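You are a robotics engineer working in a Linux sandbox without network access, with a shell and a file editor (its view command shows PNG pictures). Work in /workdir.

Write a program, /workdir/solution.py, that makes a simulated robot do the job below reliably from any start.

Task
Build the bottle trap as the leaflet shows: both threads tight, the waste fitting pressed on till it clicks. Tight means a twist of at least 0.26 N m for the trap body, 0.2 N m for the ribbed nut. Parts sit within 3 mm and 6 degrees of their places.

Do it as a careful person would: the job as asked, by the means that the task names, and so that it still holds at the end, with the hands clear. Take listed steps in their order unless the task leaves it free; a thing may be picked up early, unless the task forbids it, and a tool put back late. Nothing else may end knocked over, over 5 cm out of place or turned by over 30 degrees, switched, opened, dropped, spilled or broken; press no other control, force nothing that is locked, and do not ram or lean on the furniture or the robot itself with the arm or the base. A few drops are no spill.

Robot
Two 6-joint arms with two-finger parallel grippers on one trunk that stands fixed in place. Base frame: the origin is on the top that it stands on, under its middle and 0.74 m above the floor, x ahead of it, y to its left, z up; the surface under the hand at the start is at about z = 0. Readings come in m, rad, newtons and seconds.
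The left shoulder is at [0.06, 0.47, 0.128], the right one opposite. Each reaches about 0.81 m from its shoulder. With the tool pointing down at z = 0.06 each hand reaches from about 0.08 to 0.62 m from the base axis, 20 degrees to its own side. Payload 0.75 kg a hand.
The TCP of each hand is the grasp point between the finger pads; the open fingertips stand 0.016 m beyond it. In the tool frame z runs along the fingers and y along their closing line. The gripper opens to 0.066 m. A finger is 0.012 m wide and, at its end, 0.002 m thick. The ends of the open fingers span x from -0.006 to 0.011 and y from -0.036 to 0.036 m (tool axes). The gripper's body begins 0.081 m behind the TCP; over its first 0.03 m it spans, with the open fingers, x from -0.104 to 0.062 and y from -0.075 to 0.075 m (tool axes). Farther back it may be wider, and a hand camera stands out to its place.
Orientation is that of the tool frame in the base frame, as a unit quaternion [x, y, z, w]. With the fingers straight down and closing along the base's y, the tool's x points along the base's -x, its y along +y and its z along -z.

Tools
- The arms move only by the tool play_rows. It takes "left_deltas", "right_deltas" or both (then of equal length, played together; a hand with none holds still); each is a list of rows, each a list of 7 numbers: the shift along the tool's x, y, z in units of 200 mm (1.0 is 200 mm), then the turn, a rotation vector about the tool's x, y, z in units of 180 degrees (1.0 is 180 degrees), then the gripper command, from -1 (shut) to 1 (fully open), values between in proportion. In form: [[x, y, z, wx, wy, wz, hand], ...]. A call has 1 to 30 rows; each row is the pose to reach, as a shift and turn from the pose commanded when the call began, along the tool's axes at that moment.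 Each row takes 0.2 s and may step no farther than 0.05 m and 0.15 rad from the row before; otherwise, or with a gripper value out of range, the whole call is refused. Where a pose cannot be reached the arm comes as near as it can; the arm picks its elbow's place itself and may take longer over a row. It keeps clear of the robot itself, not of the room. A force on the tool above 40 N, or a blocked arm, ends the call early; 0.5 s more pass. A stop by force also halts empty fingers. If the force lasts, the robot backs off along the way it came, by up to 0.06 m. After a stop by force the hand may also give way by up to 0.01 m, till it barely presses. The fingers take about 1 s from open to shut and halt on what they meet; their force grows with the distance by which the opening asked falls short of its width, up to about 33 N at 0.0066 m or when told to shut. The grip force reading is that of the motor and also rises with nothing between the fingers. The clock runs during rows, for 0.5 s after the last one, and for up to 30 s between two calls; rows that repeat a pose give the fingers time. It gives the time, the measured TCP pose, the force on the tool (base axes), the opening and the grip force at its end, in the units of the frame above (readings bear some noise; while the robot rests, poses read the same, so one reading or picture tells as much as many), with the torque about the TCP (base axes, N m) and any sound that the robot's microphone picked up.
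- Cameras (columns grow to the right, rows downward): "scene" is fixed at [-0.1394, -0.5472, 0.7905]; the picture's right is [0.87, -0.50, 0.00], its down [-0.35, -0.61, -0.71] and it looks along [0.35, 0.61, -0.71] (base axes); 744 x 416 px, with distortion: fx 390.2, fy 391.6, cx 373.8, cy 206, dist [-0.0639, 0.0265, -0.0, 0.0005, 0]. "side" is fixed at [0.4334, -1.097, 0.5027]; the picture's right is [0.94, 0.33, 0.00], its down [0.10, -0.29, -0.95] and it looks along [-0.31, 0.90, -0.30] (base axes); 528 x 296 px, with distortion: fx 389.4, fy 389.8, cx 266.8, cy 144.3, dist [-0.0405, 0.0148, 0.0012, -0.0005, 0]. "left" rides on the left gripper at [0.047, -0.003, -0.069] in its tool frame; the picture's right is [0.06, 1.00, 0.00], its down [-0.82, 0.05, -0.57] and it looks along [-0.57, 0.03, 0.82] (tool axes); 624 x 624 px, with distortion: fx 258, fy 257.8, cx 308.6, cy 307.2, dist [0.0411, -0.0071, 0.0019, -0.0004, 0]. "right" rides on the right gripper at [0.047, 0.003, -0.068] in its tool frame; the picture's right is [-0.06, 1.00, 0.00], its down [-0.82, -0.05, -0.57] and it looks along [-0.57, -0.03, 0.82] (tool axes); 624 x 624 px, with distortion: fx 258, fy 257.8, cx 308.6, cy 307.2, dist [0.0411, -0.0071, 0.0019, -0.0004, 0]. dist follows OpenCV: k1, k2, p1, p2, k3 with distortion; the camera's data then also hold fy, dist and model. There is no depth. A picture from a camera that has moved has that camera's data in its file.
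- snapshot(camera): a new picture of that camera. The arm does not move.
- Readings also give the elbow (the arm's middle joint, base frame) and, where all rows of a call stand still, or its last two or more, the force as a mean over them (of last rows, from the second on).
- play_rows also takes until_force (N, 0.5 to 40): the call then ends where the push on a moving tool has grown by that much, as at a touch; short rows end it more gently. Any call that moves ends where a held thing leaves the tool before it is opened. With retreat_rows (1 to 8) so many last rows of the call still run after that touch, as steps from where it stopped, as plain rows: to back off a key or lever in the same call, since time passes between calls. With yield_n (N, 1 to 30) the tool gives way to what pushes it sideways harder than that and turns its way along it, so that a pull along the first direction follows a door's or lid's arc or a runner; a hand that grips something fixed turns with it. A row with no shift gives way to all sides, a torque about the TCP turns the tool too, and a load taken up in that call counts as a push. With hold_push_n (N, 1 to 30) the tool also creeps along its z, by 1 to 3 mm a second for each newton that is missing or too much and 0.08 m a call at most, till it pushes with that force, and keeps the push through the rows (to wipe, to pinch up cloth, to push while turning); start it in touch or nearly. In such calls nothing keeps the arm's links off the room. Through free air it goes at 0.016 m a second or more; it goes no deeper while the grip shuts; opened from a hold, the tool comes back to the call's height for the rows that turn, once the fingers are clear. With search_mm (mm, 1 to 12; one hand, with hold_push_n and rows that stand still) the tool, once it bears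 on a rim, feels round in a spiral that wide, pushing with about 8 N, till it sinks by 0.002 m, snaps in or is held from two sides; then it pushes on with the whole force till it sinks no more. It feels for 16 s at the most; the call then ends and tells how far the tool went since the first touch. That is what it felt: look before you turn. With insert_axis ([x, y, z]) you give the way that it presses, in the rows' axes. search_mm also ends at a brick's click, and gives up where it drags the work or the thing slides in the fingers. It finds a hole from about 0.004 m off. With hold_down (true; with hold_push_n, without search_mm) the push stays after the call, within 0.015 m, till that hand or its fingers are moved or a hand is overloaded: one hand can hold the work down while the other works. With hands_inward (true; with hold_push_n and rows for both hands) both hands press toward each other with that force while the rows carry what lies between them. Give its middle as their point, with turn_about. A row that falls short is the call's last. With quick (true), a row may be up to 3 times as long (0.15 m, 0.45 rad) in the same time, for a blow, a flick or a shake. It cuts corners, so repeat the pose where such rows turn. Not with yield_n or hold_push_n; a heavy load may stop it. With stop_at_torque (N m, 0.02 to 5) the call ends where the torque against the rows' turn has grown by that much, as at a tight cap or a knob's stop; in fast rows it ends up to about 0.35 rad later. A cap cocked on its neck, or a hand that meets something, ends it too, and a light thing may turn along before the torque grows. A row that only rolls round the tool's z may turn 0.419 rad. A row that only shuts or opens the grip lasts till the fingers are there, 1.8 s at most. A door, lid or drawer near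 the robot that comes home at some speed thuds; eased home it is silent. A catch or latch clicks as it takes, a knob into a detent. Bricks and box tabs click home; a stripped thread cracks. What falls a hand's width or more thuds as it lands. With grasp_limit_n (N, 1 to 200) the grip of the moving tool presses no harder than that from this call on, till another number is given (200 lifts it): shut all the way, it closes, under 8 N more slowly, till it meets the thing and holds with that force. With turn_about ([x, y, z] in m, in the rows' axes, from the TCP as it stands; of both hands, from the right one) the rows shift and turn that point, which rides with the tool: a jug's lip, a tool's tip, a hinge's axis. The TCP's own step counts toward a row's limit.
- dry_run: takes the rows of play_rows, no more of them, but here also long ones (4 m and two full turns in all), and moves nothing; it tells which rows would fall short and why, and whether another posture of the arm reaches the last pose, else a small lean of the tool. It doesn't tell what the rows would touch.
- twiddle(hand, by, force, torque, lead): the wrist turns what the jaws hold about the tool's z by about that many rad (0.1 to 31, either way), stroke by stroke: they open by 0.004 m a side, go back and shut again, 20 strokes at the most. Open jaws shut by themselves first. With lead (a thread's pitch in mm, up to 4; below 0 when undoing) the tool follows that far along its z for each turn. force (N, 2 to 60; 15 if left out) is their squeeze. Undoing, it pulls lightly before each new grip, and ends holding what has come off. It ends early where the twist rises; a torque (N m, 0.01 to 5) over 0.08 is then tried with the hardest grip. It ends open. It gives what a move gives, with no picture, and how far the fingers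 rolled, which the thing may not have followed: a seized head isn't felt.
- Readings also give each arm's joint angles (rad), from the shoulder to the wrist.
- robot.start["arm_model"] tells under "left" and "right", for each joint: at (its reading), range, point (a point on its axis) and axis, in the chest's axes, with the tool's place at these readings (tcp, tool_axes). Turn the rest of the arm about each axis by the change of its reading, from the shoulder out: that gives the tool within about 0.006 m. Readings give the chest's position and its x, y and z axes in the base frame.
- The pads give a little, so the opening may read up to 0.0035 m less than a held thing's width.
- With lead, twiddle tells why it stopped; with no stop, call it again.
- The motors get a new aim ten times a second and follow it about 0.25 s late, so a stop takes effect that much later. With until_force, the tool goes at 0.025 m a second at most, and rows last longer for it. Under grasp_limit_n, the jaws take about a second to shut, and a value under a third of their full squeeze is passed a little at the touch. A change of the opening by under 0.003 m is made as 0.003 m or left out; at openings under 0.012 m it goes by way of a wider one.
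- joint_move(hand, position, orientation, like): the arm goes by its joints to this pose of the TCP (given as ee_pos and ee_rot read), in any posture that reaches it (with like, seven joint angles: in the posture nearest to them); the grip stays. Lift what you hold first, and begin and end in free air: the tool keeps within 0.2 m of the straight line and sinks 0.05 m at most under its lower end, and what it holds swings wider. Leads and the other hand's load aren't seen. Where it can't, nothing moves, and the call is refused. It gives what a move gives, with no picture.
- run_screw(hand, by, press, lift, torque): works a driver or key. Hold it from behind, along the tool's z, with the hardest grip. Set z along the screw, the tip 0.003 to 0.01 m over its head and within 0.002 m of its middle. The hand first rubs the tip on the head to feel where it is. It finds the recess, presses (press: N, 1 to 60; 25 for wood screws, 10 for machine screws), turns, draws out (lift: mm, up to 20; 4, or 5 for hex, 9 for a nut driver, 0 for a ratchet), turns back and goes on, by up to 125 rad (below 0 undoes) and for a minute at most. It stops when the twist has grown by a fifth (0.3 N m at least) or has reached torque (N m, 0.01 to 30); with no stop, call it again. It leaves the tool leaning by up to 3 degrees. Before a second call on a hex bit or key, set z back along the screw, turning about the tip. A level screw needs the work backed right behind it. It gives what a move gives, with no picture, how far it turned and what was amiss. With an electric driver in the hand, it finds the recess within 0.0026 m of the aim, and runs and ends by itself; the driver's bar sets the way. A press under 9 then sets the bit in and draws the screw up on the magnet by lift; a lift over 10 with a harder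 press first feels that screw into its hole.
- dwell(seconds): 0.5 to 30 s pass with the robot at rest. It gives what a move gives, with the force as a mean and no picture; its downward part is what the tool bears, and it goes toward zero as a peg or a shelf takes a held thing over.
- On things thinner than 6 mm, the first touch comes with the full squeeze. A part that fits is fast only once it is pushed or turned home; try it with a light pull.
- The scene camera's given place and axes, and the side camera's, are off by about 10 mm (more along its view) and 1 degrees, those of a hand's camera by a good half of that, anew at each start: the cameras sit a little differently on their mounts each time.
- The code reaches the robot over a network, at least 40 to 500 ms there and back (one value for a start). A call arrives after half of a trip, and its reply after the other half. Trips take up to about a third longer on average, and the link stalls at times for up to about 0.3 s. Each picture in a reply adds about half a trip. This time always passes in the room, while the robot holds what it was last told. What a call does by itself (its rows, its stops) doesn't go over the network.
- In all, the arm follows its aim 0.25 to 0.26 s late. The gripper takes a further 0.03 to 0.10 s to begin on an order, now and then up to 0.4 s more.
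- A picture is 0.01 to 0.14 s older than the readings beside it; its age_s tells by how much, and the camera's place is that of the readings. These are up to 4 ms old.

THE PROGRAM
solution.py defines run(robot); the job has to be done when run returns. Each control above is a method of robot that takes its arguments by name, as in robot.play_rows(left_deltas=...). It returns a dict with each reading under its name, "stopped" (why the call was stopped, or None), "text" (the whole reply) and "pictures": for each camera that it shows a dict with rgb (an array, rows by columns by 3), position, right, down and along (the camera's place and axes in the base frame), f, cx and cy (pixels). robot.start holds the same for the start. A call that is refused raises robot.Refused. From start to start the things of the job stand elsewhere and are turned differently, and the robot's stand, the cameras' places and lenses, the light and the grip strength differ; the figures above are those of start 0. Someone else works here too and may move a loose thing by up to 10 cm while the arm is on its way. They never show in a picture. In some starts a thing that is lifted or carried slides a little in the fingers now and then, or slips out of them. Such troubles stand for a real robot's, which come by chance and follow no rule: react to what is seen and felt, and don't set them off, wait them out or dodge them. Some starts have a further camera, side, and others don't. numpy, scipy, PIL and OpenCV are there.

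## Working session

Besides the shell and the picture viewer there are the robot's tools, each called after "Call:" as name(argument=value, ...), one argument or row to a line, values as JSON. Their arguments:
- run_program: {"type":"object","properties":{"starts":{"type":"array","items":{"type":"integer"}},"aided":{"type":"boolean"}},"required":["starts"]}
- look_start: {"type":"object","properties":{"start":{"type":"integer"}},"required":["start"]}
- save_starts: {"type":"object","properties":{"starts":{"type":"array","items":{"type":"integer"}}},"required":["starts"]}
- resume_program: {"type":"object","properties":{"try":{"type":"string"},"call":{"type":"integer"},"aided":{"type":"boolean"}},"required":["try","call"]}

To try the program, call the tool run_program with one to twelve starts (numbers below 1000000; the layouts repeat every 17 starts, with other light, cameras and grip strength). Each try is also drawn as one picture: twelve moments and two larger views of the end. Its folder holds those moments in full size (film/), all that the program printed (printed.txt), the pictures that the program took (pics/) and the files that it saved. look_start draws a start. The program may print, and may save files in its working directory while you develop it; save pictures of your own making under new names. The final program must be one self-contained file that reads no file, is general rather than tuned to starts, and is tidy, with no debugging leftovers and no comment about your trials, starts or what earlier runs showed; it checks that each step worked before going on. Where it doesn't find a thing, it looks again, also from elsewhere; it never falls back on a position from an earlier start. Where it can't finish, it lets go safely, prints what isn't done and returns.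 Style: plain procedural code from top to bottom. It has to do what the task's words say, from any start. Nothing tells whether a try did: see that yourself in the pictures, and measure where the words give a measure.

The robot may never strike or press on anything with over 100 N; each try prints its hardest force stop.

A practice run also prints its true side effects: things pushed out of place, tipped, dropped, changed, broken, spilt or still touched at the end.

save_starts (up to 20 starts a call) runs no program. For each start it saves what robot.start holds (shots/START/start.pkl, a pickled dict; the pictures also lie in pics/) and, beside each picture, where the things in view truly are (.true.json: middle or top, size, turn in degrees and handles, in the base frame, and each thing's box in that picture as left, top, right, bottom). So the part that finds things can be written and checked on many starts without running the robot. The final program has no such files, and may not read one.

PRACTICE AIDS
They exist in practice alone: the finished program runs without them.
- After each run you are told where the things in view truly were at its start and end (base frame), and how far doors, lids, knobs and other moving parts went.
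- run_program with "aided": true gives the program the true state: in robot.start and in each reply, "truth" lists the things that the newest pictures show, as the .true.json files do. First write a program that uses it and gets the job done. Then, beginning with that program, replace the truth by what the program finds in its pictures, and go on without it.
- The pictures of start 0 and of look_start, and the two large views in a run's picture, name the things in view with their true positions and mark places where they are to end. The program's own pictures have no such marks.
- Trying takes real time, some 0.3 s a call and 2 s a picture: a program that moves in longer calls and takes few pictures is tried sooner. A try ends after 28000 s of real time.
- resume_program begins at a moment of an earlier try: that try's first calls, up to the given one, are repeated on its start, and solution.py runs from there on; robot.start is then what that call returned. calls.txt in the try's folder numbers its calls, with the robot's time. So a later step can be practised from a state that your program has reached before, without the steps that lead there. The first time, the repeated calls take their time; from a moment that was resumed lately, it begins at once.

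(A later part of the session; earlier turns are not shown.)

View /workdir/pics/a.png

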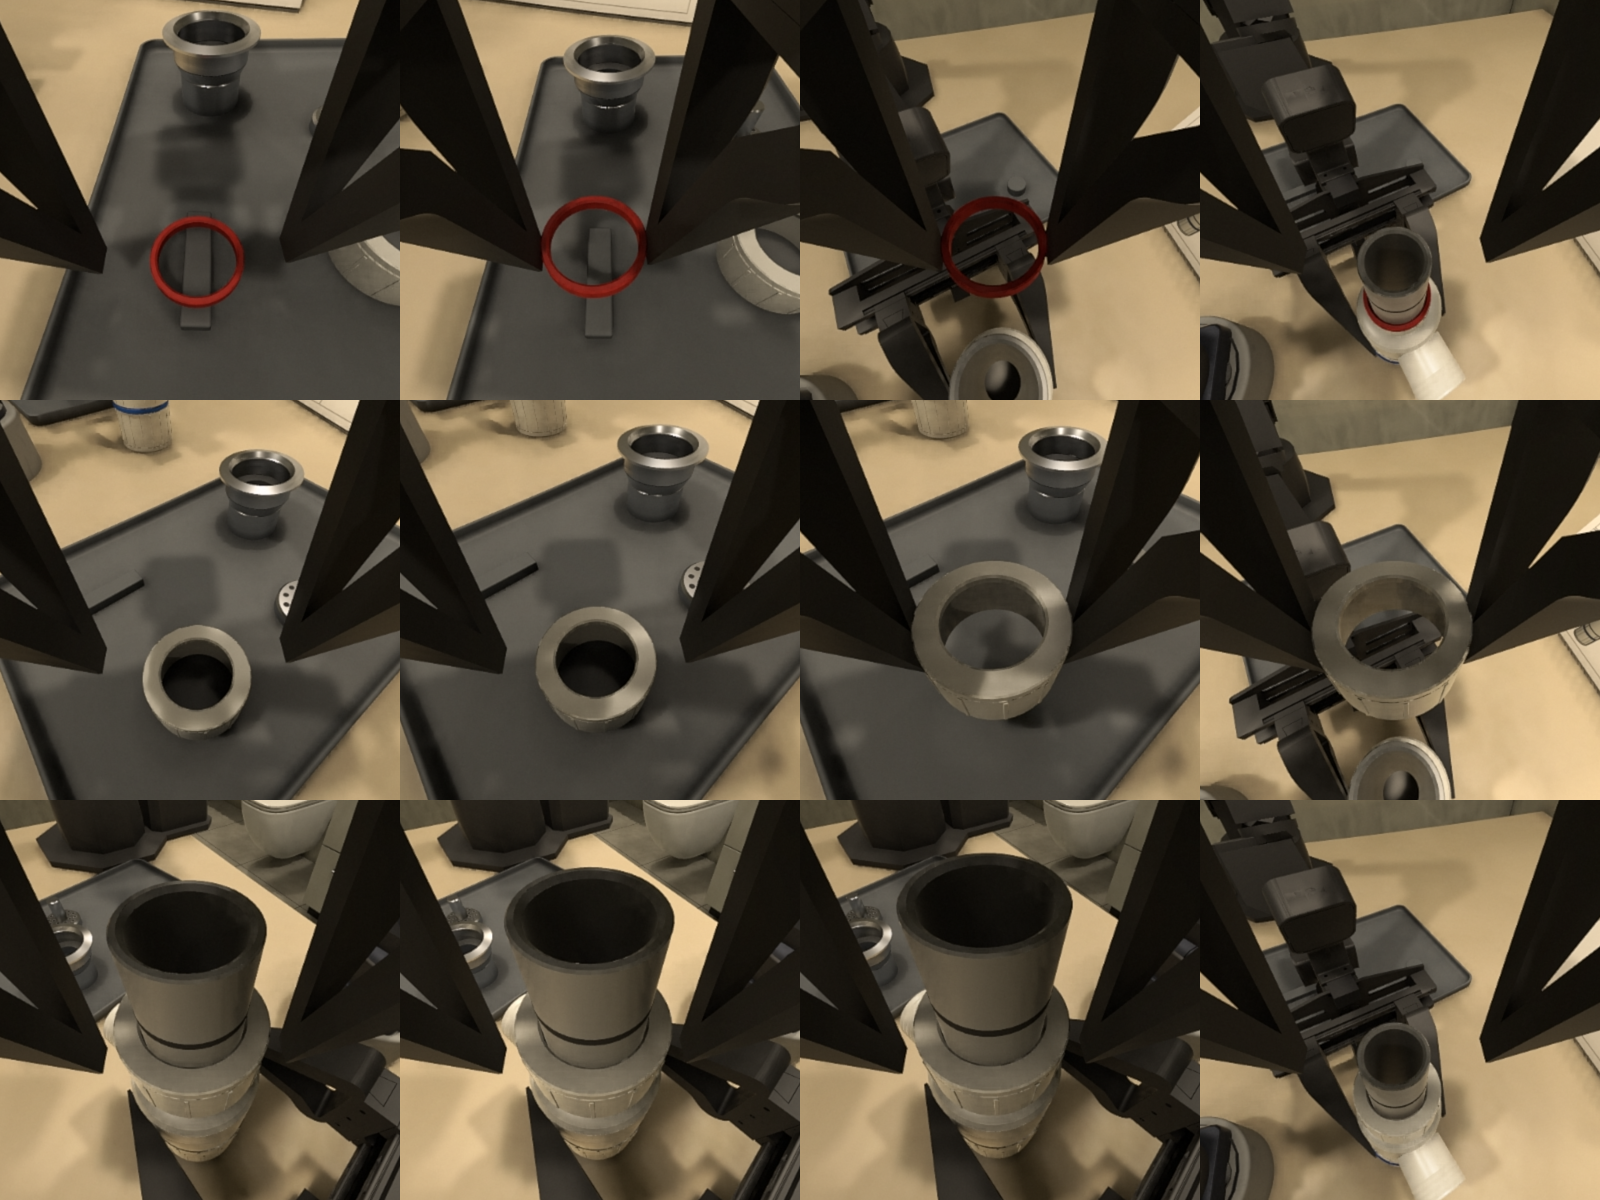

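View /workdir/runs/043_start12/film.png

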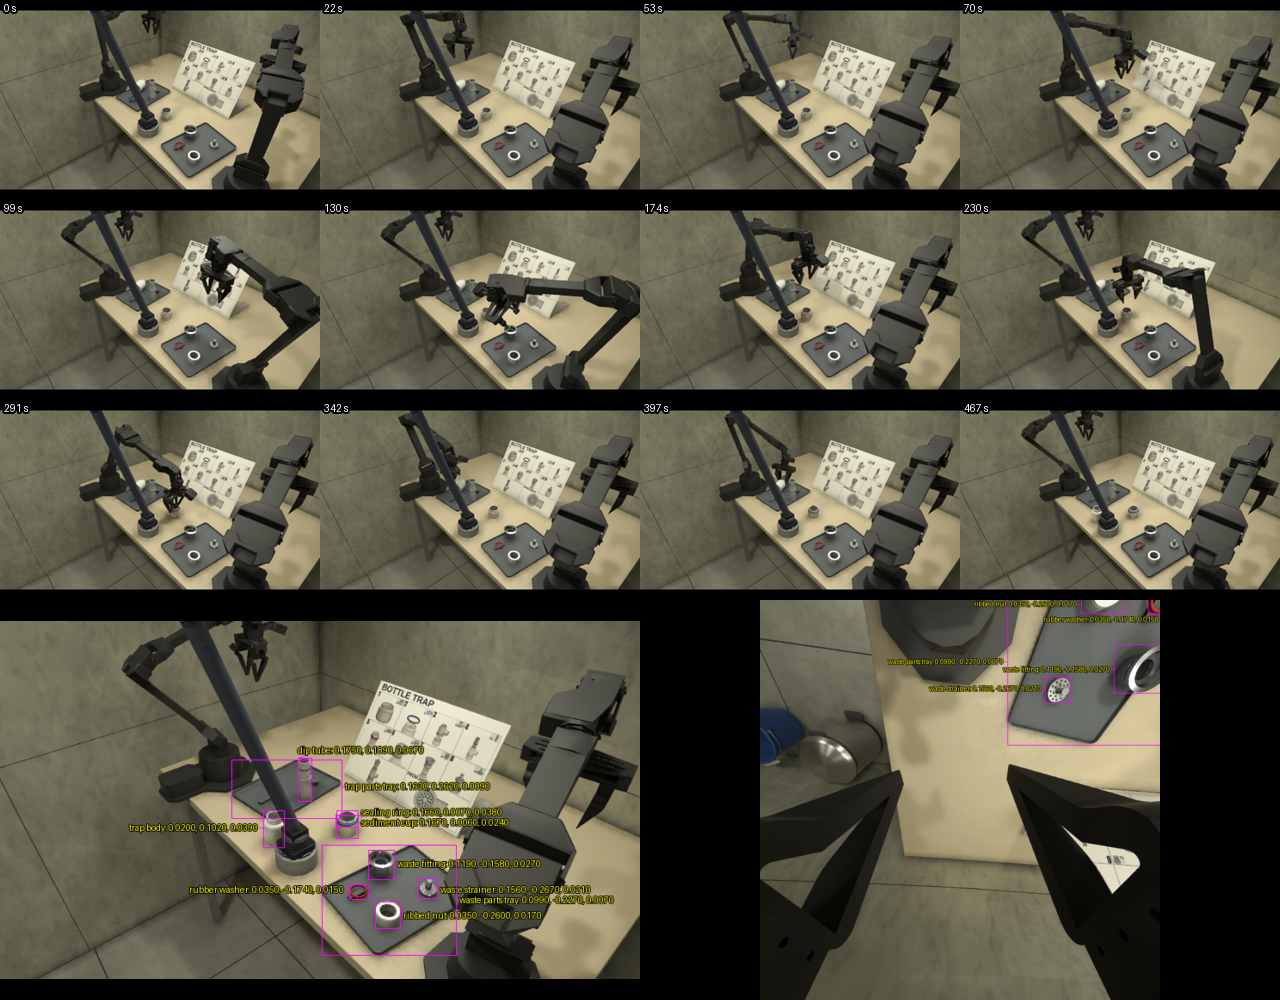

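```bash
cd /workdir/dev; wc -l *.py; cat mk.sh; cat sub.py; cat arm.py
```

```text
   276 arm.py
    18 base.py
    84 cal.py
    45 cal1.py
    58 dbg.py
     1 e0.py
    23 e1.py
     7 e2.py
    20 e3.py
    11 e4.py
    16 e5.py
    23 e6.py
    18 e7.py
   136 eye.py
    33 f1.py
    27 f2.py
    10 f3.py
    55 f4.py
    57 f5.py
    28 f6.py
   206 find.py
   499 job.py
    32 kin0.py
    48 kin1.py
    21 lib0.py
   112 lib1.py
    18 mont.py
    24 off.py
    23 p1.py
    13 p2.py
    99 parts.py
    12 plot.py
    19 r1.py
    37 r2.py
    11 r3.py
    14 r4.py
    40 r5.py
   269 room.py
   101 sfm.py
    11 show.py
    12 sub.py
     8 t1.py
    21 t2.py
     6 t3.py
    25 t4.py
    14 t5.py
    15 t6.py
  2656 total
#!/bin/bash
cd /workdir/dev; cat arm.py eye.py cal.py parts.py find.py room.py $( [ -f job.py ] && echo job.py ) dbg.py $1.py > ../solution.py; python3 -m py_compile ../solution.py
def sub(path, old, new, count=1):
    path='/workdir/dev/'+path
    s=open(path).read()
    assert old in s, (path, old)
    open(path,'w').write(s.replace(old,new,count))
def func(path, name, new):
    import re
    path='/workdir/dev/'+path
    s=open(path).read()
    m=re.search(r'^def '+name+r'\(.*?(?=^\n\n|\Z)',s,re.S|re.M)
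    assert m,name
    open(path,'w').write(s[:m.start()]+new.strip('\n')+'\n'+s[m.end():])
import numpy as np
import cv2
from scipy.spatial import cKDTree
from scipy.spatial.transform import Rotation

HANDS = ('left', 'right')
UP = np.array([0.0, 0.0, 1.0])

# ---------------------------------------------------------------- the arms

SHOULDER = {'left': np.array([0.06, 0.47, 0.128]), 'right': np.array([0.06, -0.47, 0.128])}
AXES = np.array([[0, 0, 1], [0, 1, 0], [0, 1, 0], [0, 0, 1], [0, 1, 0], [0, 0, 1.0]])
LINKS = np.array([[0, 0, 0], [0.05955, 0, 0.3], [0, 0, 0.3], [0, 0, 0], [0, 0, 0], [0, 0, 0.1998]])
SIGNS = {'left': np.array([-1, 1, 1, -1, 1, -1]), 'right': np.ones(6)}
LIMITS = np.array([[-3.0, -1.78, 0.06, -3.0, -1.8, -3.0], [3.0, 1.2, 3.05, 3.0, 2.17, 3.0]])
STIFFNESS = 300.0

S = {}


def need(condition, complaint):
    if not condition:
        raise RuntimeError(complaint)


def turn(vector):
    return cv2.Rodrigues(np.asarray(vector, float))[0]


def turn_of(matrix):
    return Rotation.from_matrix(matrix).as_rotvec()


def other(hand):
    return HANDS[hand == 'left']


def chain(hand, q):
    """Place, axes and Jacobian of the tool at these joint angles."""
    p, R, points, axes = SHOULDER[hand], np.eye(3), [], []
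    for axis, link, angle in zip(AXES, LINKS, q):
        points.append(p)
        axes.append(R @ axis)
        R = R @ turn(axis * angle)
        p = p + R @ link
    axes = np.array(axes)
    return p, R, np.vstack([np.cross(axes, p - np.array(points)).T, axes.T])


def truly(hand, q):
    """The same for joint readings, put right by the calibration."""
    p, R, J = chain(hand, q + S['cal'][hand][:6])
    return p + S['cal'][hand][12:], R, J


def solve(hand, p, R, q):
    """Joint readings, near q, at which the tool truly has this pose."""
    for _ in range(60):
        c, Rc, J = truly(hand, q)
        miss = np.r_[p - c, turn_of(R @ Rc.T)]
        if np.abs(miss).max() < 1e-6:
            break
        step = np.linalg.solve(J.T @ J + 1e-6 * np.eye(6), J.T @ miss)
        q = q + step / max(1, np.abs(step).max() / 0.3)
    return q


def joints(hand):
    """The joint readings, refined by the more finely read tool pose."""
    now = S['now']
    q = np.array(now[hand + '_joint angles'])[[0, 1, 3, 4, 5, 6]] * SIGNS[hand]
    p, R, J = chain(hand, q)
    miss = np.r_[now[hand + '_ee_pos'] - p, turn_of(Rotation.from_quat(now[hand + '_ee_rot']).as_matrix() @ R.T)]
    weight = np.repeat([1e4, 1e3], 3)
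    rows = np.vstack([J * weight[:, None], 2e3 * np.eye(6)])
    return q + np.linalg.lstsq(rows, np.r_[miss * weight, np.zeros(6)], rcond=None)[0]


def pose(hand):
    return truly(hand, joints(hand))[:2]


def bearing(hand, p):
    return np.arctan2(p[1] - SHOULDER[hand][1], p[0] - SHOULDER[hand][0])


def down(yaw, pitch=0.0, lean=0.0):
    """Fingers down, the camera looking toward yaw; pitch swings the fingers that way, lean to its left."""
    return turn([0, 0, yaw]) @ turn([lean, 0, 0]) @ turn([0, -pitch, 0]) @ np.diag([-1.0, 1.0, -1.0])


def wrap(angle, period=2 * np.pi):
    return (angle + period / 2) % period - period / 2


def posture(hand, p, R):
    """Joint readings for a pose, with the elbow up and the forearm unrolled."""
    wrist = p - LINKS[5, 2] * R[:, 2]
    toward = bearing(hand, wrist)
    out, high = np.linalg.norm((wrist - SHOULDER[hand])[:2]), wrist[2] - SHOULDER[hand][2]
    bend, crank = 2 * np.arccos(min(np.hypot(out, high) / 0.606, 0.999)), np.arctan2(LINKS[1, 0], LINKS[1, 2])
    rise = np.arctan2(out, high) - bend / 2
    pitch = np.pi - np.arctan2(R[:2, 2] @ [np.cos(toward), np.sin(toward)], -R[2, 2])
    roll = wrap(toward + np.pi / 2 - np.arctan2(R[1, 1], R[0, 1]))
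    return solve(hand, p, R, np.array([toward, rise - crank, bend + crank, 0.0, pitch - rise - bend, roll]))


def call(name, **arguments):
    reply = getattr(S['robot'], name)(**arguments)
    if 'left_ee_pos' in reply:
        S['now'] = reply
    return reply


def slack(q):
    """By how much each joint trails its aim: the sag under its load, and the play that friction leaves."""
    elbow = 0.05955 * np.cos(q[1]) + 0.3 * np.sin(q[1])
    load = 7.4 * elbow + 11.3 * (elbow + 0.3 * np.sin(q[1] + q[2])) + 0.7 * np.sin(q[1] + q[2] + q[4])
    return 1e-3 * np.array([0, -3.3 - 3.1 * load, -6.5, 0, 0, 0]), 1e-3 * np.array([2.7, 7 + 2 * abs(load), 7.8, 2.6, 3.5, 3.5])


def rows_for(hand, aims):
    p0, R0, _ = chain(hand, S['aim'][hand])
    poses = [chain(hand, aim) for aim in aims]
    return {hand + '_deltas': [[*(R0.T @ (p - p0) / 0.2), *(turn_of(R0.T @ R) / np.pi), S['grip'][hand]] for p, R, _ in poses]}


def play(hand, aims):
    reply = call('play_rows', **rows_for(hand, aims))
    S['aim'][hand] = aims[-1]
    S['snapped'] |= 'snap' in reply['text'] or 'click' in reply['text']
    if reply['stopped'] or 'out of reach' in reply['text']:
        S['adrift'] = set(HANDS)
        raise RuntimeError(f'the {hand} arm was stopped: {reply["stopped"] or "out of reach"}')


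def sync(hand):
    """Where the commanded pose isn't known, make it so by commanding the one that the arm has."""
    if hand in S['adrift']:
        S['adrift'].remove(hand)
        q = joints(hand)
        S['aim'][hand] = q + slack(q)[0]
        p, R, _ = chain(hand, S['aim'][hand])
        try:
            call('joint_move', hand=hand, position=list(p), orientation=list(Rotation.from_matrix(R).as_quat()),
                 like=list(S['now'][hand + '_joint angles']))
        except S['robot'].Refused:
            S['adrift'].add(hand)


def follow(hand, path):
    """Play a path of joint angles, each aim set ahead by the joint's sag and friction."""
    sync(hand)
    for first in range(0, len(path), 28):
        part = path[first:first + 28]
        q = joints(hand)
        sag, band = slack(q)
        lead = np.clip((S['aim'][hand] - q - sag) / band, -2.0, 2.0)
        way = np.abs(part[-1] - q)
        edge = np.clip(0.75 + way / 0.04, 0, 1)
        aims = []
        for goal in part:
            sense = np.sign(goal - q)
            moving = (np.abs(goal - q) > 0.3e-3) & (way > 0.8e-3)
            lead = np.where(moving & (lead * sense < edge), sense * edge, lead)
            lead = np.where(way > 0.02, np.clip(lead, -1, 1), lead)
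            sag, band = slack(goal)
            aims.append(goal + sag + lead * band)
            q = goal
        play(hand, aims + aims[-1:] * 2)


def line(hand, p, R, step=0.025):
    """Move the tool along a straight line."""
    p0, R0 = pose(hand)
    spin = turn_of(R0.T @ R)
    count = int(max(np.linalg.norm(p - p0) / step, np.linalg.norm(spin) / 0.11)) + 1
    path = [joints(hand)]
    for share in np.arange(1, count + 1) / count:
        path.append(solve(hand, p0 + (p - p0) * share, R0 @ turn(spin * share), path[-1]))
    follow(hand, path[1:])


def rise(hand, height):
    p, R = pose(hand)
    line(hand, p + UP * height, R, 0.01)


def swing(hand, goal):
    """Move by the joints to these joint readings."""
    q = joints(hand)
    poses = [chain(hand, q + (goal - q) * share) for share in np.linspace(0, 1, 21)]
    pace = max(max(np.linalg.norm(b[0] - a[0]) / 0.03, np.linalg.norm(turn_of(a[1].T @ b[1])) / 0.115)
               for a, b in zip(poses, poses[1:]))
    count = int(20 * pace) + 1
    follow(hand, [q + (goal - q) * k / count for k in range(1, count + 1)])


def nudge(hand, step):
    """Move only the joints that step names, and leave all of them at ease."""
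    sync(hand)
    q = joints(hand)
    sag, band = slack(q)
    rows = int(abs(step[1]) / 0.006) + 1
    push = [q + step * k / rows + sag + np.sign(step) * band for k in range(1, rows + 1)]
    play(hand, push + push[-1:] * 2 + [q + step + sag] * 2)


def placed(hand, point=np.zeros(3)):
    """Where a point of the tool's frame is, and how it moves with each joint."""
    p, R, J = truly(hand, joints(hand))
    return p + R @ point, J[:3] + np.cross(J[3:].T, R @ point).T


def settle(hand, point, goal, gap=0.0, within=0.0006):
    """Work a point of the tool's frame to where the shoulder alone would lower it by gap onto the goal.

    The wrist does the fine work, since the other joints stick.
    """
    R = pose(hand)[1]
    for count in range(14):
        p, J = placed(hand, point)
        drop, *wrist = np.linalg.solve(J[:, [1, 3, 4]], goal - p)
        aside, high = np.linalg.norm(J[:2, 3:5] @ wrist), -J[2, 1] * drop - gap
        slow = 1 + max(count - 7, 0) / 5
        if aside < within * slow and abs(high) < max(0.0008, gap / 3) * slow:
            return
        if aside > 0.004:
            line(hand, goal + J[:, 1] * gap / J[2, 1] - R @ point, R, 0.004)
        else:
            step = np.array([0, -high / J[2, 1] * (abs(high) >= max(0.0008, gap / 3)), 0, *wrist, 0])
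            step[3:5] *= np.abs(step[3:5]) * 0.2 > within / 2
            nudge(hand, step)
    raise RuntimeError(f'the {hand} hand does not get to its place')


def sink(hand, depth):
    """Lower the tool by the shoulder alone, which keeps its line best; gives what it fell short by."""
    goal = pose(hand)[0][2] - depth
    for extra in (0, 0.001, 0.002, 0.004):
        p, J = placed(hand)
        if p[2] - goal < 0.001:
            break
        nudge(hand, np.eye(6)[1] * (goal - extra - p[2]) / J[2, 1])
    return pose(hand)[0][2] - goal


def press(hand, force):
    """Aim so far beyond where the tool is that it pushes down with about this force; 0 sets the arm at ease."""
    sync(hand)
    q = joints(hand)
    sag, band = slack(q)
    aim = q + sag + np.eye(6)[1] * band[1] * (force > 0)
    aim[1:3] -= force * placed(hand)[1][2, 1:3] / STIFFNESS
    play(hand, [S['aim'][hand] + (aim - S['aim'][hand]) * min(k / 3, 1) for k in range(1, 6)])


def roll(hand, angle):
    count = int(abs(angle) / 0.3) + 1
    play(hand, [S['aim'][hand] + np.eye(6)[5] * angle * min(k / count, 1) for k in range(1, count + 3)])


def twist(hand):
    """The torque with which the hand turns the work about the tool's z."""
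    return -float(np.dot(S['now'][hand + '_wrist_torque'], pose(hand)[1][:, 2]))


def fingers(hand, width):
    grip = float(np.clip(width / 0.033 - 1, -1, 1))
    if grip != S['grip'][hand]:
        S['grip'][hand] = grip
        play(hand, [S['aim'][hand]] * 6)


def opening(hand):
    return S['now'][hand + '_grip_width']
```

```bash
cd /workdir/dev; cat eye.py cal.py parts.py
```

```text
# ---------------------------------------------------------------- the hand cameras

def frame(p, R=np.eye(3)):
    T = np.eye(4)
    T[:3, :3], T[:3, 3] = R, p
    return T


def carry(T, points):
    return points @ T[:3, :3].T + T[:3, 3]


def shifted(T, x):
    """The pose T moved by x[:3] and turned by x[3:] about its own place."""
    return frame(T[:3, 3] + x[:3], turn(x[3:]) @ T[:3, :3])


def learn_mounts(start):
    S['mount'] = {}
    for hand in HANDS:
        picture = start['pictures'][hand]
        axes = np.array([picture['right'], picture['down'], picture['along']]).T
        given = frame(picture['position'], Rotation.from_matrix(axes).as_matrix())
        S['mount'][hand] = np.linalg.inv(frame(*chain(hand, joints(hand))[:2])) @ given


def mount(hand):
    """The camera in the tool's frame."""
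    T, cal = S['mount'][hand], S['cal'][hand]
    return frame(T[:3, 3] + cal[6:9], turn(cal[9:12]) @ T[:3, :3])


def tool(view):
    return frame(*truly(view['hand'], view['q'])[:2])


def camera(view):
    return tool(view) @ mount(view['hand'])


def make_view(hand, picture, q, width):
    lens = (picture['f'], picture.get('fy', picture['f']), picture['cx'], picture['cy'], picture.get('dist', np.zeros(5)))
    return {'hand': hand, 'q': q, 'width': width, 'lens': lens, 'rgb': picture['rgb']}


def look(hand):
    call('dwell', seconds=1.0)
    picture = call('snapshot', camera=hand)['pictures'][hand]
    return make_view(hand, picture, joints(hand), opening(hand))


def project(view, points):
    """Pixels of points given in the camera's frame."""
    fx, fy, cx, cy, (k1, k2, p1, p2, _) = view['lens']
    depth = np.maximum(points[..., 2], 1e-3)
    x, y = points[..., 0] / depth, points[..., 1] / depth
    r2 = np.minimum(x * x + y * y, 4.0)
    k = 1 + k1 * r2 + k2 * r2 * r2
    return np.stack([fx * (x * k + 2 * p1 * x * y + p2 * (r2 + 2 * x * x)) + cx,
                     fy * (y * k + p1 * (r2 + 2 * y * y) + 2 * p2 * x * y) + cy], -1)


def sample(image, pixels):
    pixels = np.clip(pixels, -10, 2000).astype(np.float32)
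    return cv2.remap(image, pixels[..., 0], pixels[..., 1], cv2.INTER_LINEAR)


def normals(view, points, tangents):
    """Pixels of edge points, and the edges' normals in the picture."""
    pixels = project(view, points)
    along = project(view, points + 1e-4 * tangents) - pixels
    along /= np.linalg.norm(along, axis=-1, keepdims=True) + 1e-12
    return pixels, np.stack([-along[..., 1], along[..., 0]], -1)


def seek_edges(view, pixels, across, reach, polarity):
    """How far along its normal each point's edge lies, and how distinct it is (0 to 1)."""
    if 'smooth' not in view:
        view['smooth'] = cv2.GaussianBlur(view['rgb'].astype(np.float32), (0, 0), 0.6)
    step = 0.5 if reach < 8 else 1.0
    offsets = np.arange(-reach - 2 * step, reach + 2.1 * step, step)
    grid = pixels[:, None] + offsets[:, None] * across[:, None]
    along = (across[:, ::-1] * [1, -1])[:, None]
    profile = sum(sample(view['smooth'], grid + k * along) for k in (-1.2, 0, 1.2)) / 3
    slope = (profile[:, 2:] - profile[:, :-2]) / (2 * step)
    slope = polarity * slope.mean(-1) if polarity else np.sqrt((slope ** 2).mean(-1))
    before, middle, after = slope[:, :-2], slope[:, 1:-1], slope[:, 2:]
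    contrast = middle / (profile[:, 2:-2].mean(-1) + 40)
    merit = np.sqrt(np.maximum(contrast, 0)) * (middle >= before) * (middle > after) / (1 + (offsets[2:-2] / reach) ** 2)
    best = np.arange(len(pixels)), merit.argmax(1)
    bend = np.maximum(2 * middle[best] - before[best] - after[best], 1e-6)
    shift = offsets[2:-2][best[1]] + step * np.clip(0.5 * (after[best] - before[best]) / bend, -0.5, 0.5)
    clear = (merit[best] > 0) * contrast[best] ** 2
    return shift, clear / (clear + (0.08 if polarity else 0.03) ** 2)


def fit(x, spread, staged, outlines, reaches, centre=None):
    """Adjust x until the outlines lie on the edges in the pictures.

    staged(x) gives, for each sighting, the thing's pose in the camera's frame; outlines(poses) gives its view, edge
    points, their tangents and their polarity. Returns x and, for each sighting, the share of its outline that was found.
    """
    centre = x.copy() if centre is None else centre
    free = np.eye(len(x))[np.array(spread) > 0]
    spread = free @ spread
    for reach in reaches:
        poses = staged(x)
        found = []
        for T, (view, points, tangents, polarity) in zip(poses, outlines(poses)):
            if len(points) < 6:
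                found.append(None)
                continue
            pixels, across = normals(view, carry(T, points), tangents @ T[:3, :3].T)
            shift, clear = seek_edges(view, pixels, across, reach, polarity)
            found.append((view, points, across, (pixels * across).sum(1) + shift, clear))
        nudged = [staged(x + 1e-5 * unit) for unit in free]
        rates = [np.array([(moved[k] - T)[:3] for moved in nudged]) / 1e-5 for k, T in enumerate(poses)]
        for scale in np.geomspace(reach / 2, max(0.6, reach / 8), 4):
            H, g, shares = np.diag(spread ** -2.0), free @ (centre - x) / spread ** 2, []
            for T, rate, match in zip(staged(x), rates, found):
                if match is None:
                    shares.append(0.0)
                    continue
                view, points, across, goal, clear = match
                seen = carry(T, points)
                miss = goal - (project(view, seen) * across).sum(1)
                pull = np.c_[across, -(across * seen[:, :2]).sum(1) / seen[:, 2]] * view['lens'][0] / seen[:, 2:]
                J = (pull[:, :, None] * np.c_[points, np.ones(len(points))][:, None]).reshape(-1, 12) @ rate.reshape(-1, 12).T
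                weight = clear / (1 + (miss / scale) ** 2) ** 2
                trust = weight / (scale ** 2 * (2 + len(points) / 60))
                H, g = H + J.T @ (J * trust[:, None]), g + J.T @ (miss * trust)
                shares.append(float(np.mean(clear / (1 + (miss / 1.2) ** 4))))
            x = x + np.linalg.solve(H, g) @ free
    return x, shares


# ---------------------------------------------------------------- fingers and trays, which calibrate the arms

FINGER = 1e-3 * np.array([[-19.0, 6.4, -70.9], [-22.0, 7.9, -60.2], [-26.28, 6.93, -53.45], [-1.17, -0.1, 14.55],
                          [8.48, 0.36, 16.49], [18.41, 24.43, -35.57], [29.3, 22.2, -49.9], [26.8, 26.0, -59.2], [19.8, 34.0, -71.9]])
TRAY = np.array([0.1, 0.135, 0.013, 0.002, 0.0015])
CAL_SPREAD = np.r_[np.radians([0.8, 0.6, 0.6, 2.5, 2.5, 2.5]), [0.006] * 3, np.radians([0.6] * 3), 0.004, 0.002, 0.002]


def finger_points(view, side):
    return (FINGER + [0, view['width'] / 2, 0]) * [1, side, 1]


def unhidden(view, pixels):
    """Which pixels lie in the picture and clear of the fingers."""
    if 'free' not in view:
        height, width = view['rgb'].shape[:2]
        free = np.zeros((height, width), np.uint8)
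        free[4:-4, 4:-4] = 1
        for side in (-1, 1):
            corners = project(view, carry(np.linalg.inv(mount(view['hand'])), finger_points(view, side)))
            cv2.fillPoly(free, [np.int32(corners)], 0)
            cv2.polylines(free, [np.int32(corners)], True, 0, 11)
        view['free'] = free
    return sample(view['free'], pixels.reshape(-1, 1, 2)).reshape(pixels.shape[:-1]) > 0 if pixels.size else np.zeros(0, bool)


def finger_outline(view):
    points, tangents = [], []
    for side in (-1, 1):
        corners = finger_points(view, side)
        for a, b, count in ((2, 3, 30), (3, 4, 4), (4, 5, 30)):
            points.append(np.linspace(corners[a], corners[b], count + 2)[1:-1])
            tangents.append(np.tile(side * (corners[a] - corners[b]) / np.linalg.norm(corners[a] - corners[b]), (count, 1)))
    return view, np.vstack(points), np.vstack(tangents), 1


def tray_outline(view, T):
    eye = np.linalg.inv(T)[:3, 3]
    points, tangents = [], []
    for out, half, length in (((1, 0, 0), *TRAY[:2]), ((0, 1, 0), *TRAY[1::-1]), ((-1, 0, 0), *TRAY[:2]), ((0, -1, 0), *TRAY[1::-1])):
        out = np.array(out, float)
        beyond = eye @ out - half
        radius = TRAY[4] if beyond > 0 else TRAY[3]
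        level = radius if beyond > 0 else TRAY[2] - radius
        slant = np.arctan2(-beyond, eye[2] - level)
        middle = out * (half - radius + radius * np.cos(slant)) + UP * (level + radius * np.sin(slant))
        steps = np.arange(0.02 - length, length - 0.019, 0.005)
        points.append(middle + steps[:, None] * np.cross(UP, out))
        tangents.append(np.tile(np.cross(UP, out), (len(steps), 1)))
    points, tangents = np.vstack(points), np.vstack(tangents)
    seen = carry(T, points)
    keep = (seen[:, 2] > 0.03) & unhidden(view, project(view, seen))
    return view, points[keep], tangents[keep], 1


def overhead(view, image, height, corner, shape, step):
    """The picture as it falls on a level plane, in rows along x, and where it is valid."""
    x, y = np.meshgrid(corner[0] + step * np.arange(shape[0]), corner[1] + step * np.arange(shape[1]), indexing='ij')
    seen = carry(np.linalg.inv(camera(view)), np.stack([x, y, np.full(x.shape, height)], -1))
    pixels = project(view, seen)
    unhidden(view, pixels[:1, :1])
    return sample(image, pixels), (seen[..., 2] > 0.03) & (sample(view['free'], pixels) > 0)


def find_tray(view):
    """How well the dark tray on this hand's side stands out from the light table (0 to 1), and its rough place."""
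    shoulder = SHOULDER[view['hand']]
    step, corner = 0.005, np.array([-0.2, shoulder[1] / 2 - 0.35])
    flat, valid = overhead(view, view['rgb'].mean(-1).astype(np.float32), 0.008, corner, (160, 140), step)
    light = np.float32(valid * np.clip((flat / np.percentile(flat[valid], 85) - 0.58) / 0.12, -1, 1))
    x, y = np.meshgrid(corner[0] + step * np.arange(160), corner[1] + step * np.arange(140), indexing='ij')
    possible = (np.hypot(x - shoulder[0], y - shoulder[1]) > 0.16) & (np.hypot(x, y) > 0.13) & (y * shoulder[1] > 0)
    x, y = np.meshgrid(*[step * np.arange(-42, 43)] * 2, indexing='ij')
    best = (-1, None)
    for yaw in np.radians(np.arange(0, 180, 3)):
        outside = np.maximum(np.abs(x * np.cos(yaw) + y * np.sin(yaw)) - TRAY[0], np.abs(y * np.cos(yaw) - x * np.sin(yaw)) - TRAY[1])
        pattern = np.where(outside > 0, 1.0 * (outside < 0.025), -0.3 - 0.7 * (outside > -0.025))
        match = possible * cv2.filter2D(light, -1, np.float32(pattern / np.abs(pattern).sum()), borderType=cv2.BORDER_CONSTANT)
        cell = np.unravel_index(match.argmax(), match.shape)
        if match[cell] > best[0]:
            best = (match[cell], frame([*(corner + step * np.array(cell)), 0], turn([0, 0, yaw])))
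    return best


# ---------------------------------------------------------------- the parts

# Sections through the parts' walls: (radius, height) in mm, outward along the base and up the outside.
SECTIONS = {
    'cup': [(0, 0), (25.8, 0), (28.2, 3.7), (28, 35.8), (24, 35.8), (23.8, 47.8), (21, 46.9), (21, 5.4), (0, 5.4)],
    'ring': [(24.9, 0), (28.3, 0), (28.5, 4), (24.7, 4)],
    'body': [(24.6, 0), (28.6, 0), (28.6, 16.5), (28.1, 17), (28.1, 58), (26.6, 62), (19.3, 63.5), (19.3, 78), (16.4, 78),
             (16.4, 58), (24.6, 58)],
    'outlet': [(13, 22), (16, 22), (16, 55.5), (13, 55.5)],
    'tube': [(13.1, 0), (16.1, 0), (16.1, 69.8), (19, 69.8), (19, 72.5), (16.1, 72.5), (16.1, 125), (13.1, 124.4)],
    'washer': [(16.9, 0), (19.3, 0), (19.5, 6), (16.5, 6)],
    'nut': [(20.2, 0), (24.5, 0), (24.6, 26), (16.5, 26), (17, 22.4), (20.2, 22.4)],
    'fitting': [(16.6, 0), (20.1, 0), (20.1, 20), (23.2, 29), (23.4, 42), (29, 43), (29.1, 44.3), (22.6, 46), (20.4, 42),
                (20.4, 30), (13, 30), (13, 22), (16.4, 22)],
    'strainer': [(0, 0), (19.5, 0), (19.5, 8), (18.2, 10), (6.5, 10), (6.5, 33), (5.8, 34), (0, 34)],
}
MARKS = {'tube': [(16.1, 100.5), (16.1, 103)]}
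OUTLET = frame([0, 0, 0.036], turn([0, np.pi / 2, 0]))
PIECES = {name: [(name, np.eye(4))] for name in SECTIONS}
PIECES.update(barrel=[('body', np.eye(4))], body=[('body', np.eye(4)), ('outlet', OUTLET)])
GRAIN = 0.00025


def solid(name):
    """The section as a raster, a little shrunk, for telling what it hides."""
    rasters = S.setdefault('solid', {})
    if name not in rasters:
        raster = np.zeros((520, 130), np.uint8)
        cv2.fillPoly(raster, [np.int32(np.round(1e-3 * np.array(SECTIONS[name]) / GRAIN + [0, 2]))], 1)
        rasters[name] = cv2.erode(raster, np.ones((3, 3), np.uint8))
    return rasters[name]


def blocked(name, points, eye):
    """Which of these points the piece hides from the eye, all in the piece's frame."""
    height = 1e-3 * max(z for _, z in SECTIONS[name])
    ray = eye - points
    length = np.linalg.norm(ray, axis=1, keepdims=True)
    ray = ray / length
    middle = UP * height / 2
    bound = np.hypot(height / 2, 0.03)
    nearest = ((middle - points) * ray).sum(1)
    near = np.flatnonzero((np.linalg.norm(points + nearest[:, None] * ray - middle, axis=1) < bound) & (nearest > -bound))
    hidden = np.zeros(len(points), bool)
    if len(near):
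        steps = np.maximum(nearest[near] - bound, 0.0008)[:, None] + np.arange(0, 2 * bound, 0.0012)
        path = points[near, None] + np.minimum(steps, length[near])[..., None] * ray[near, None]
        cells = np.stack([np.hypot(path[..., 0], path[..., 1]), path[..., 2]], -1) / GRAIN + [0, 2]
        hidden[near] = sample(solid(name), cells).any(1)
    return hidden


def contours(name, eye, gap):
    """Points and tangents of a piece's rims and flanks as seen from the eye, about gap apart."""
    section = 1e-3 * np.array(SECTIONS[name], float)
    walls = np.roll(section, -1, 0) - section
    outward = walls[:, ::-1] * [1, -1] / np.linalg.norm(walls, axis=1, keepdims=True)
    distance, toward = np.hypot(eye[0], eye[1]), np.arctan2(eye[1], eye[0])
    rims = [(corner, outward[k - 1], outward[k]) for k, corner in enumerate(section) if corner[0] > 0]
    rims += [(1e-3 * np.array(mark), np.array([1.0, 0.0]), np.array([1.0, 0.0])) for mark in MARKS.get(name, [])]
    points, tangents = [], []
    for (r, z), before, after in rims:
        angles = np.linspace(0, 2 * np.pi, max(16, int(2 * np.pi * r / gap)), endpoint=False)
        facing = [nr * (distance * np.cos(angles - toward) - r) + nz * (eye[2] - z) > 0 for nr, nz in (before, after)]
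        convex = before[0] * after[1] - before[1] * after[0] > 0
        sharp = before @ after < 0.6 or before @ after == 1
        angles = angles[(facing[0] & facing[1] & sharp) | ((facing[0] ^ facing[1]) & convex)]
        points.append(np.c_[r * np.cos(angles), r * np.sin(angles), np.full(len(angles), z)])
        tangents.append(np.c_[-np.sin(angles), np.cos(angles), np.zeros(len(angles))])
    for start, wall, (nr, nz) in zip(section, walls, outward):
        count = int(np.linalg.norm(wall) / gap)
        grazing = (nr * start[0] - nz * (eye[2] - start[1])) / (nr * distance) if nr > 0.3 else 1
        if count and abs(grazing) < 1:
            r, z = (start + (np.arange(count)[:, None] + 0.5) / count * wall).T
            for angle in toward + np.array([-1, 1]) * np.arccos(grazing):
                points.append(np.c_[r * np.cos(angle), r * np.sin(angle), z])
                tangents.append(np.tile([-nz * np.cos(angle), -nz * np.sin(angle), nr], (count, 1)))
    return np.vstack(points), np.vstack(tangents)


def part_outline(view, name, T, others=(), spacing=3.0):
    """The visible edges of a part whose pose in the camera's frame is T; others are (name, T) of parts that may hide it."""
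    eye = np.linalg.inv(T)[:3, 3]
    gap = max(0.0012, spacing * np.linalg.norm(eye) / view['lens'][0])
    points, tangents = [], []
    for piece, inner in PIECES[name]:
        p, t = contours(piece, carry(np.linalg.inv(inner), eye), gap)
        points.append(carry(inner, p))
        tangents.append(t @ inner[:3, :3].T)
    points, tangents = np.vstack(points), np.vstack(tangents)
    seen = carry(T, points)
    keep = (seen[:, 2] > 0.02) & unhidden(view, project(view, seen))
    for part, where in [(name, T), *others]:
        for piece, inner in PIECES[part]:
            back = np.linalg.inv(where @ inner)
            keep[keep] = ~blocked(piece, carry(back, seen[keep]), back[:3, 3])
    return view, points[keep], tangents[keep], 0
```

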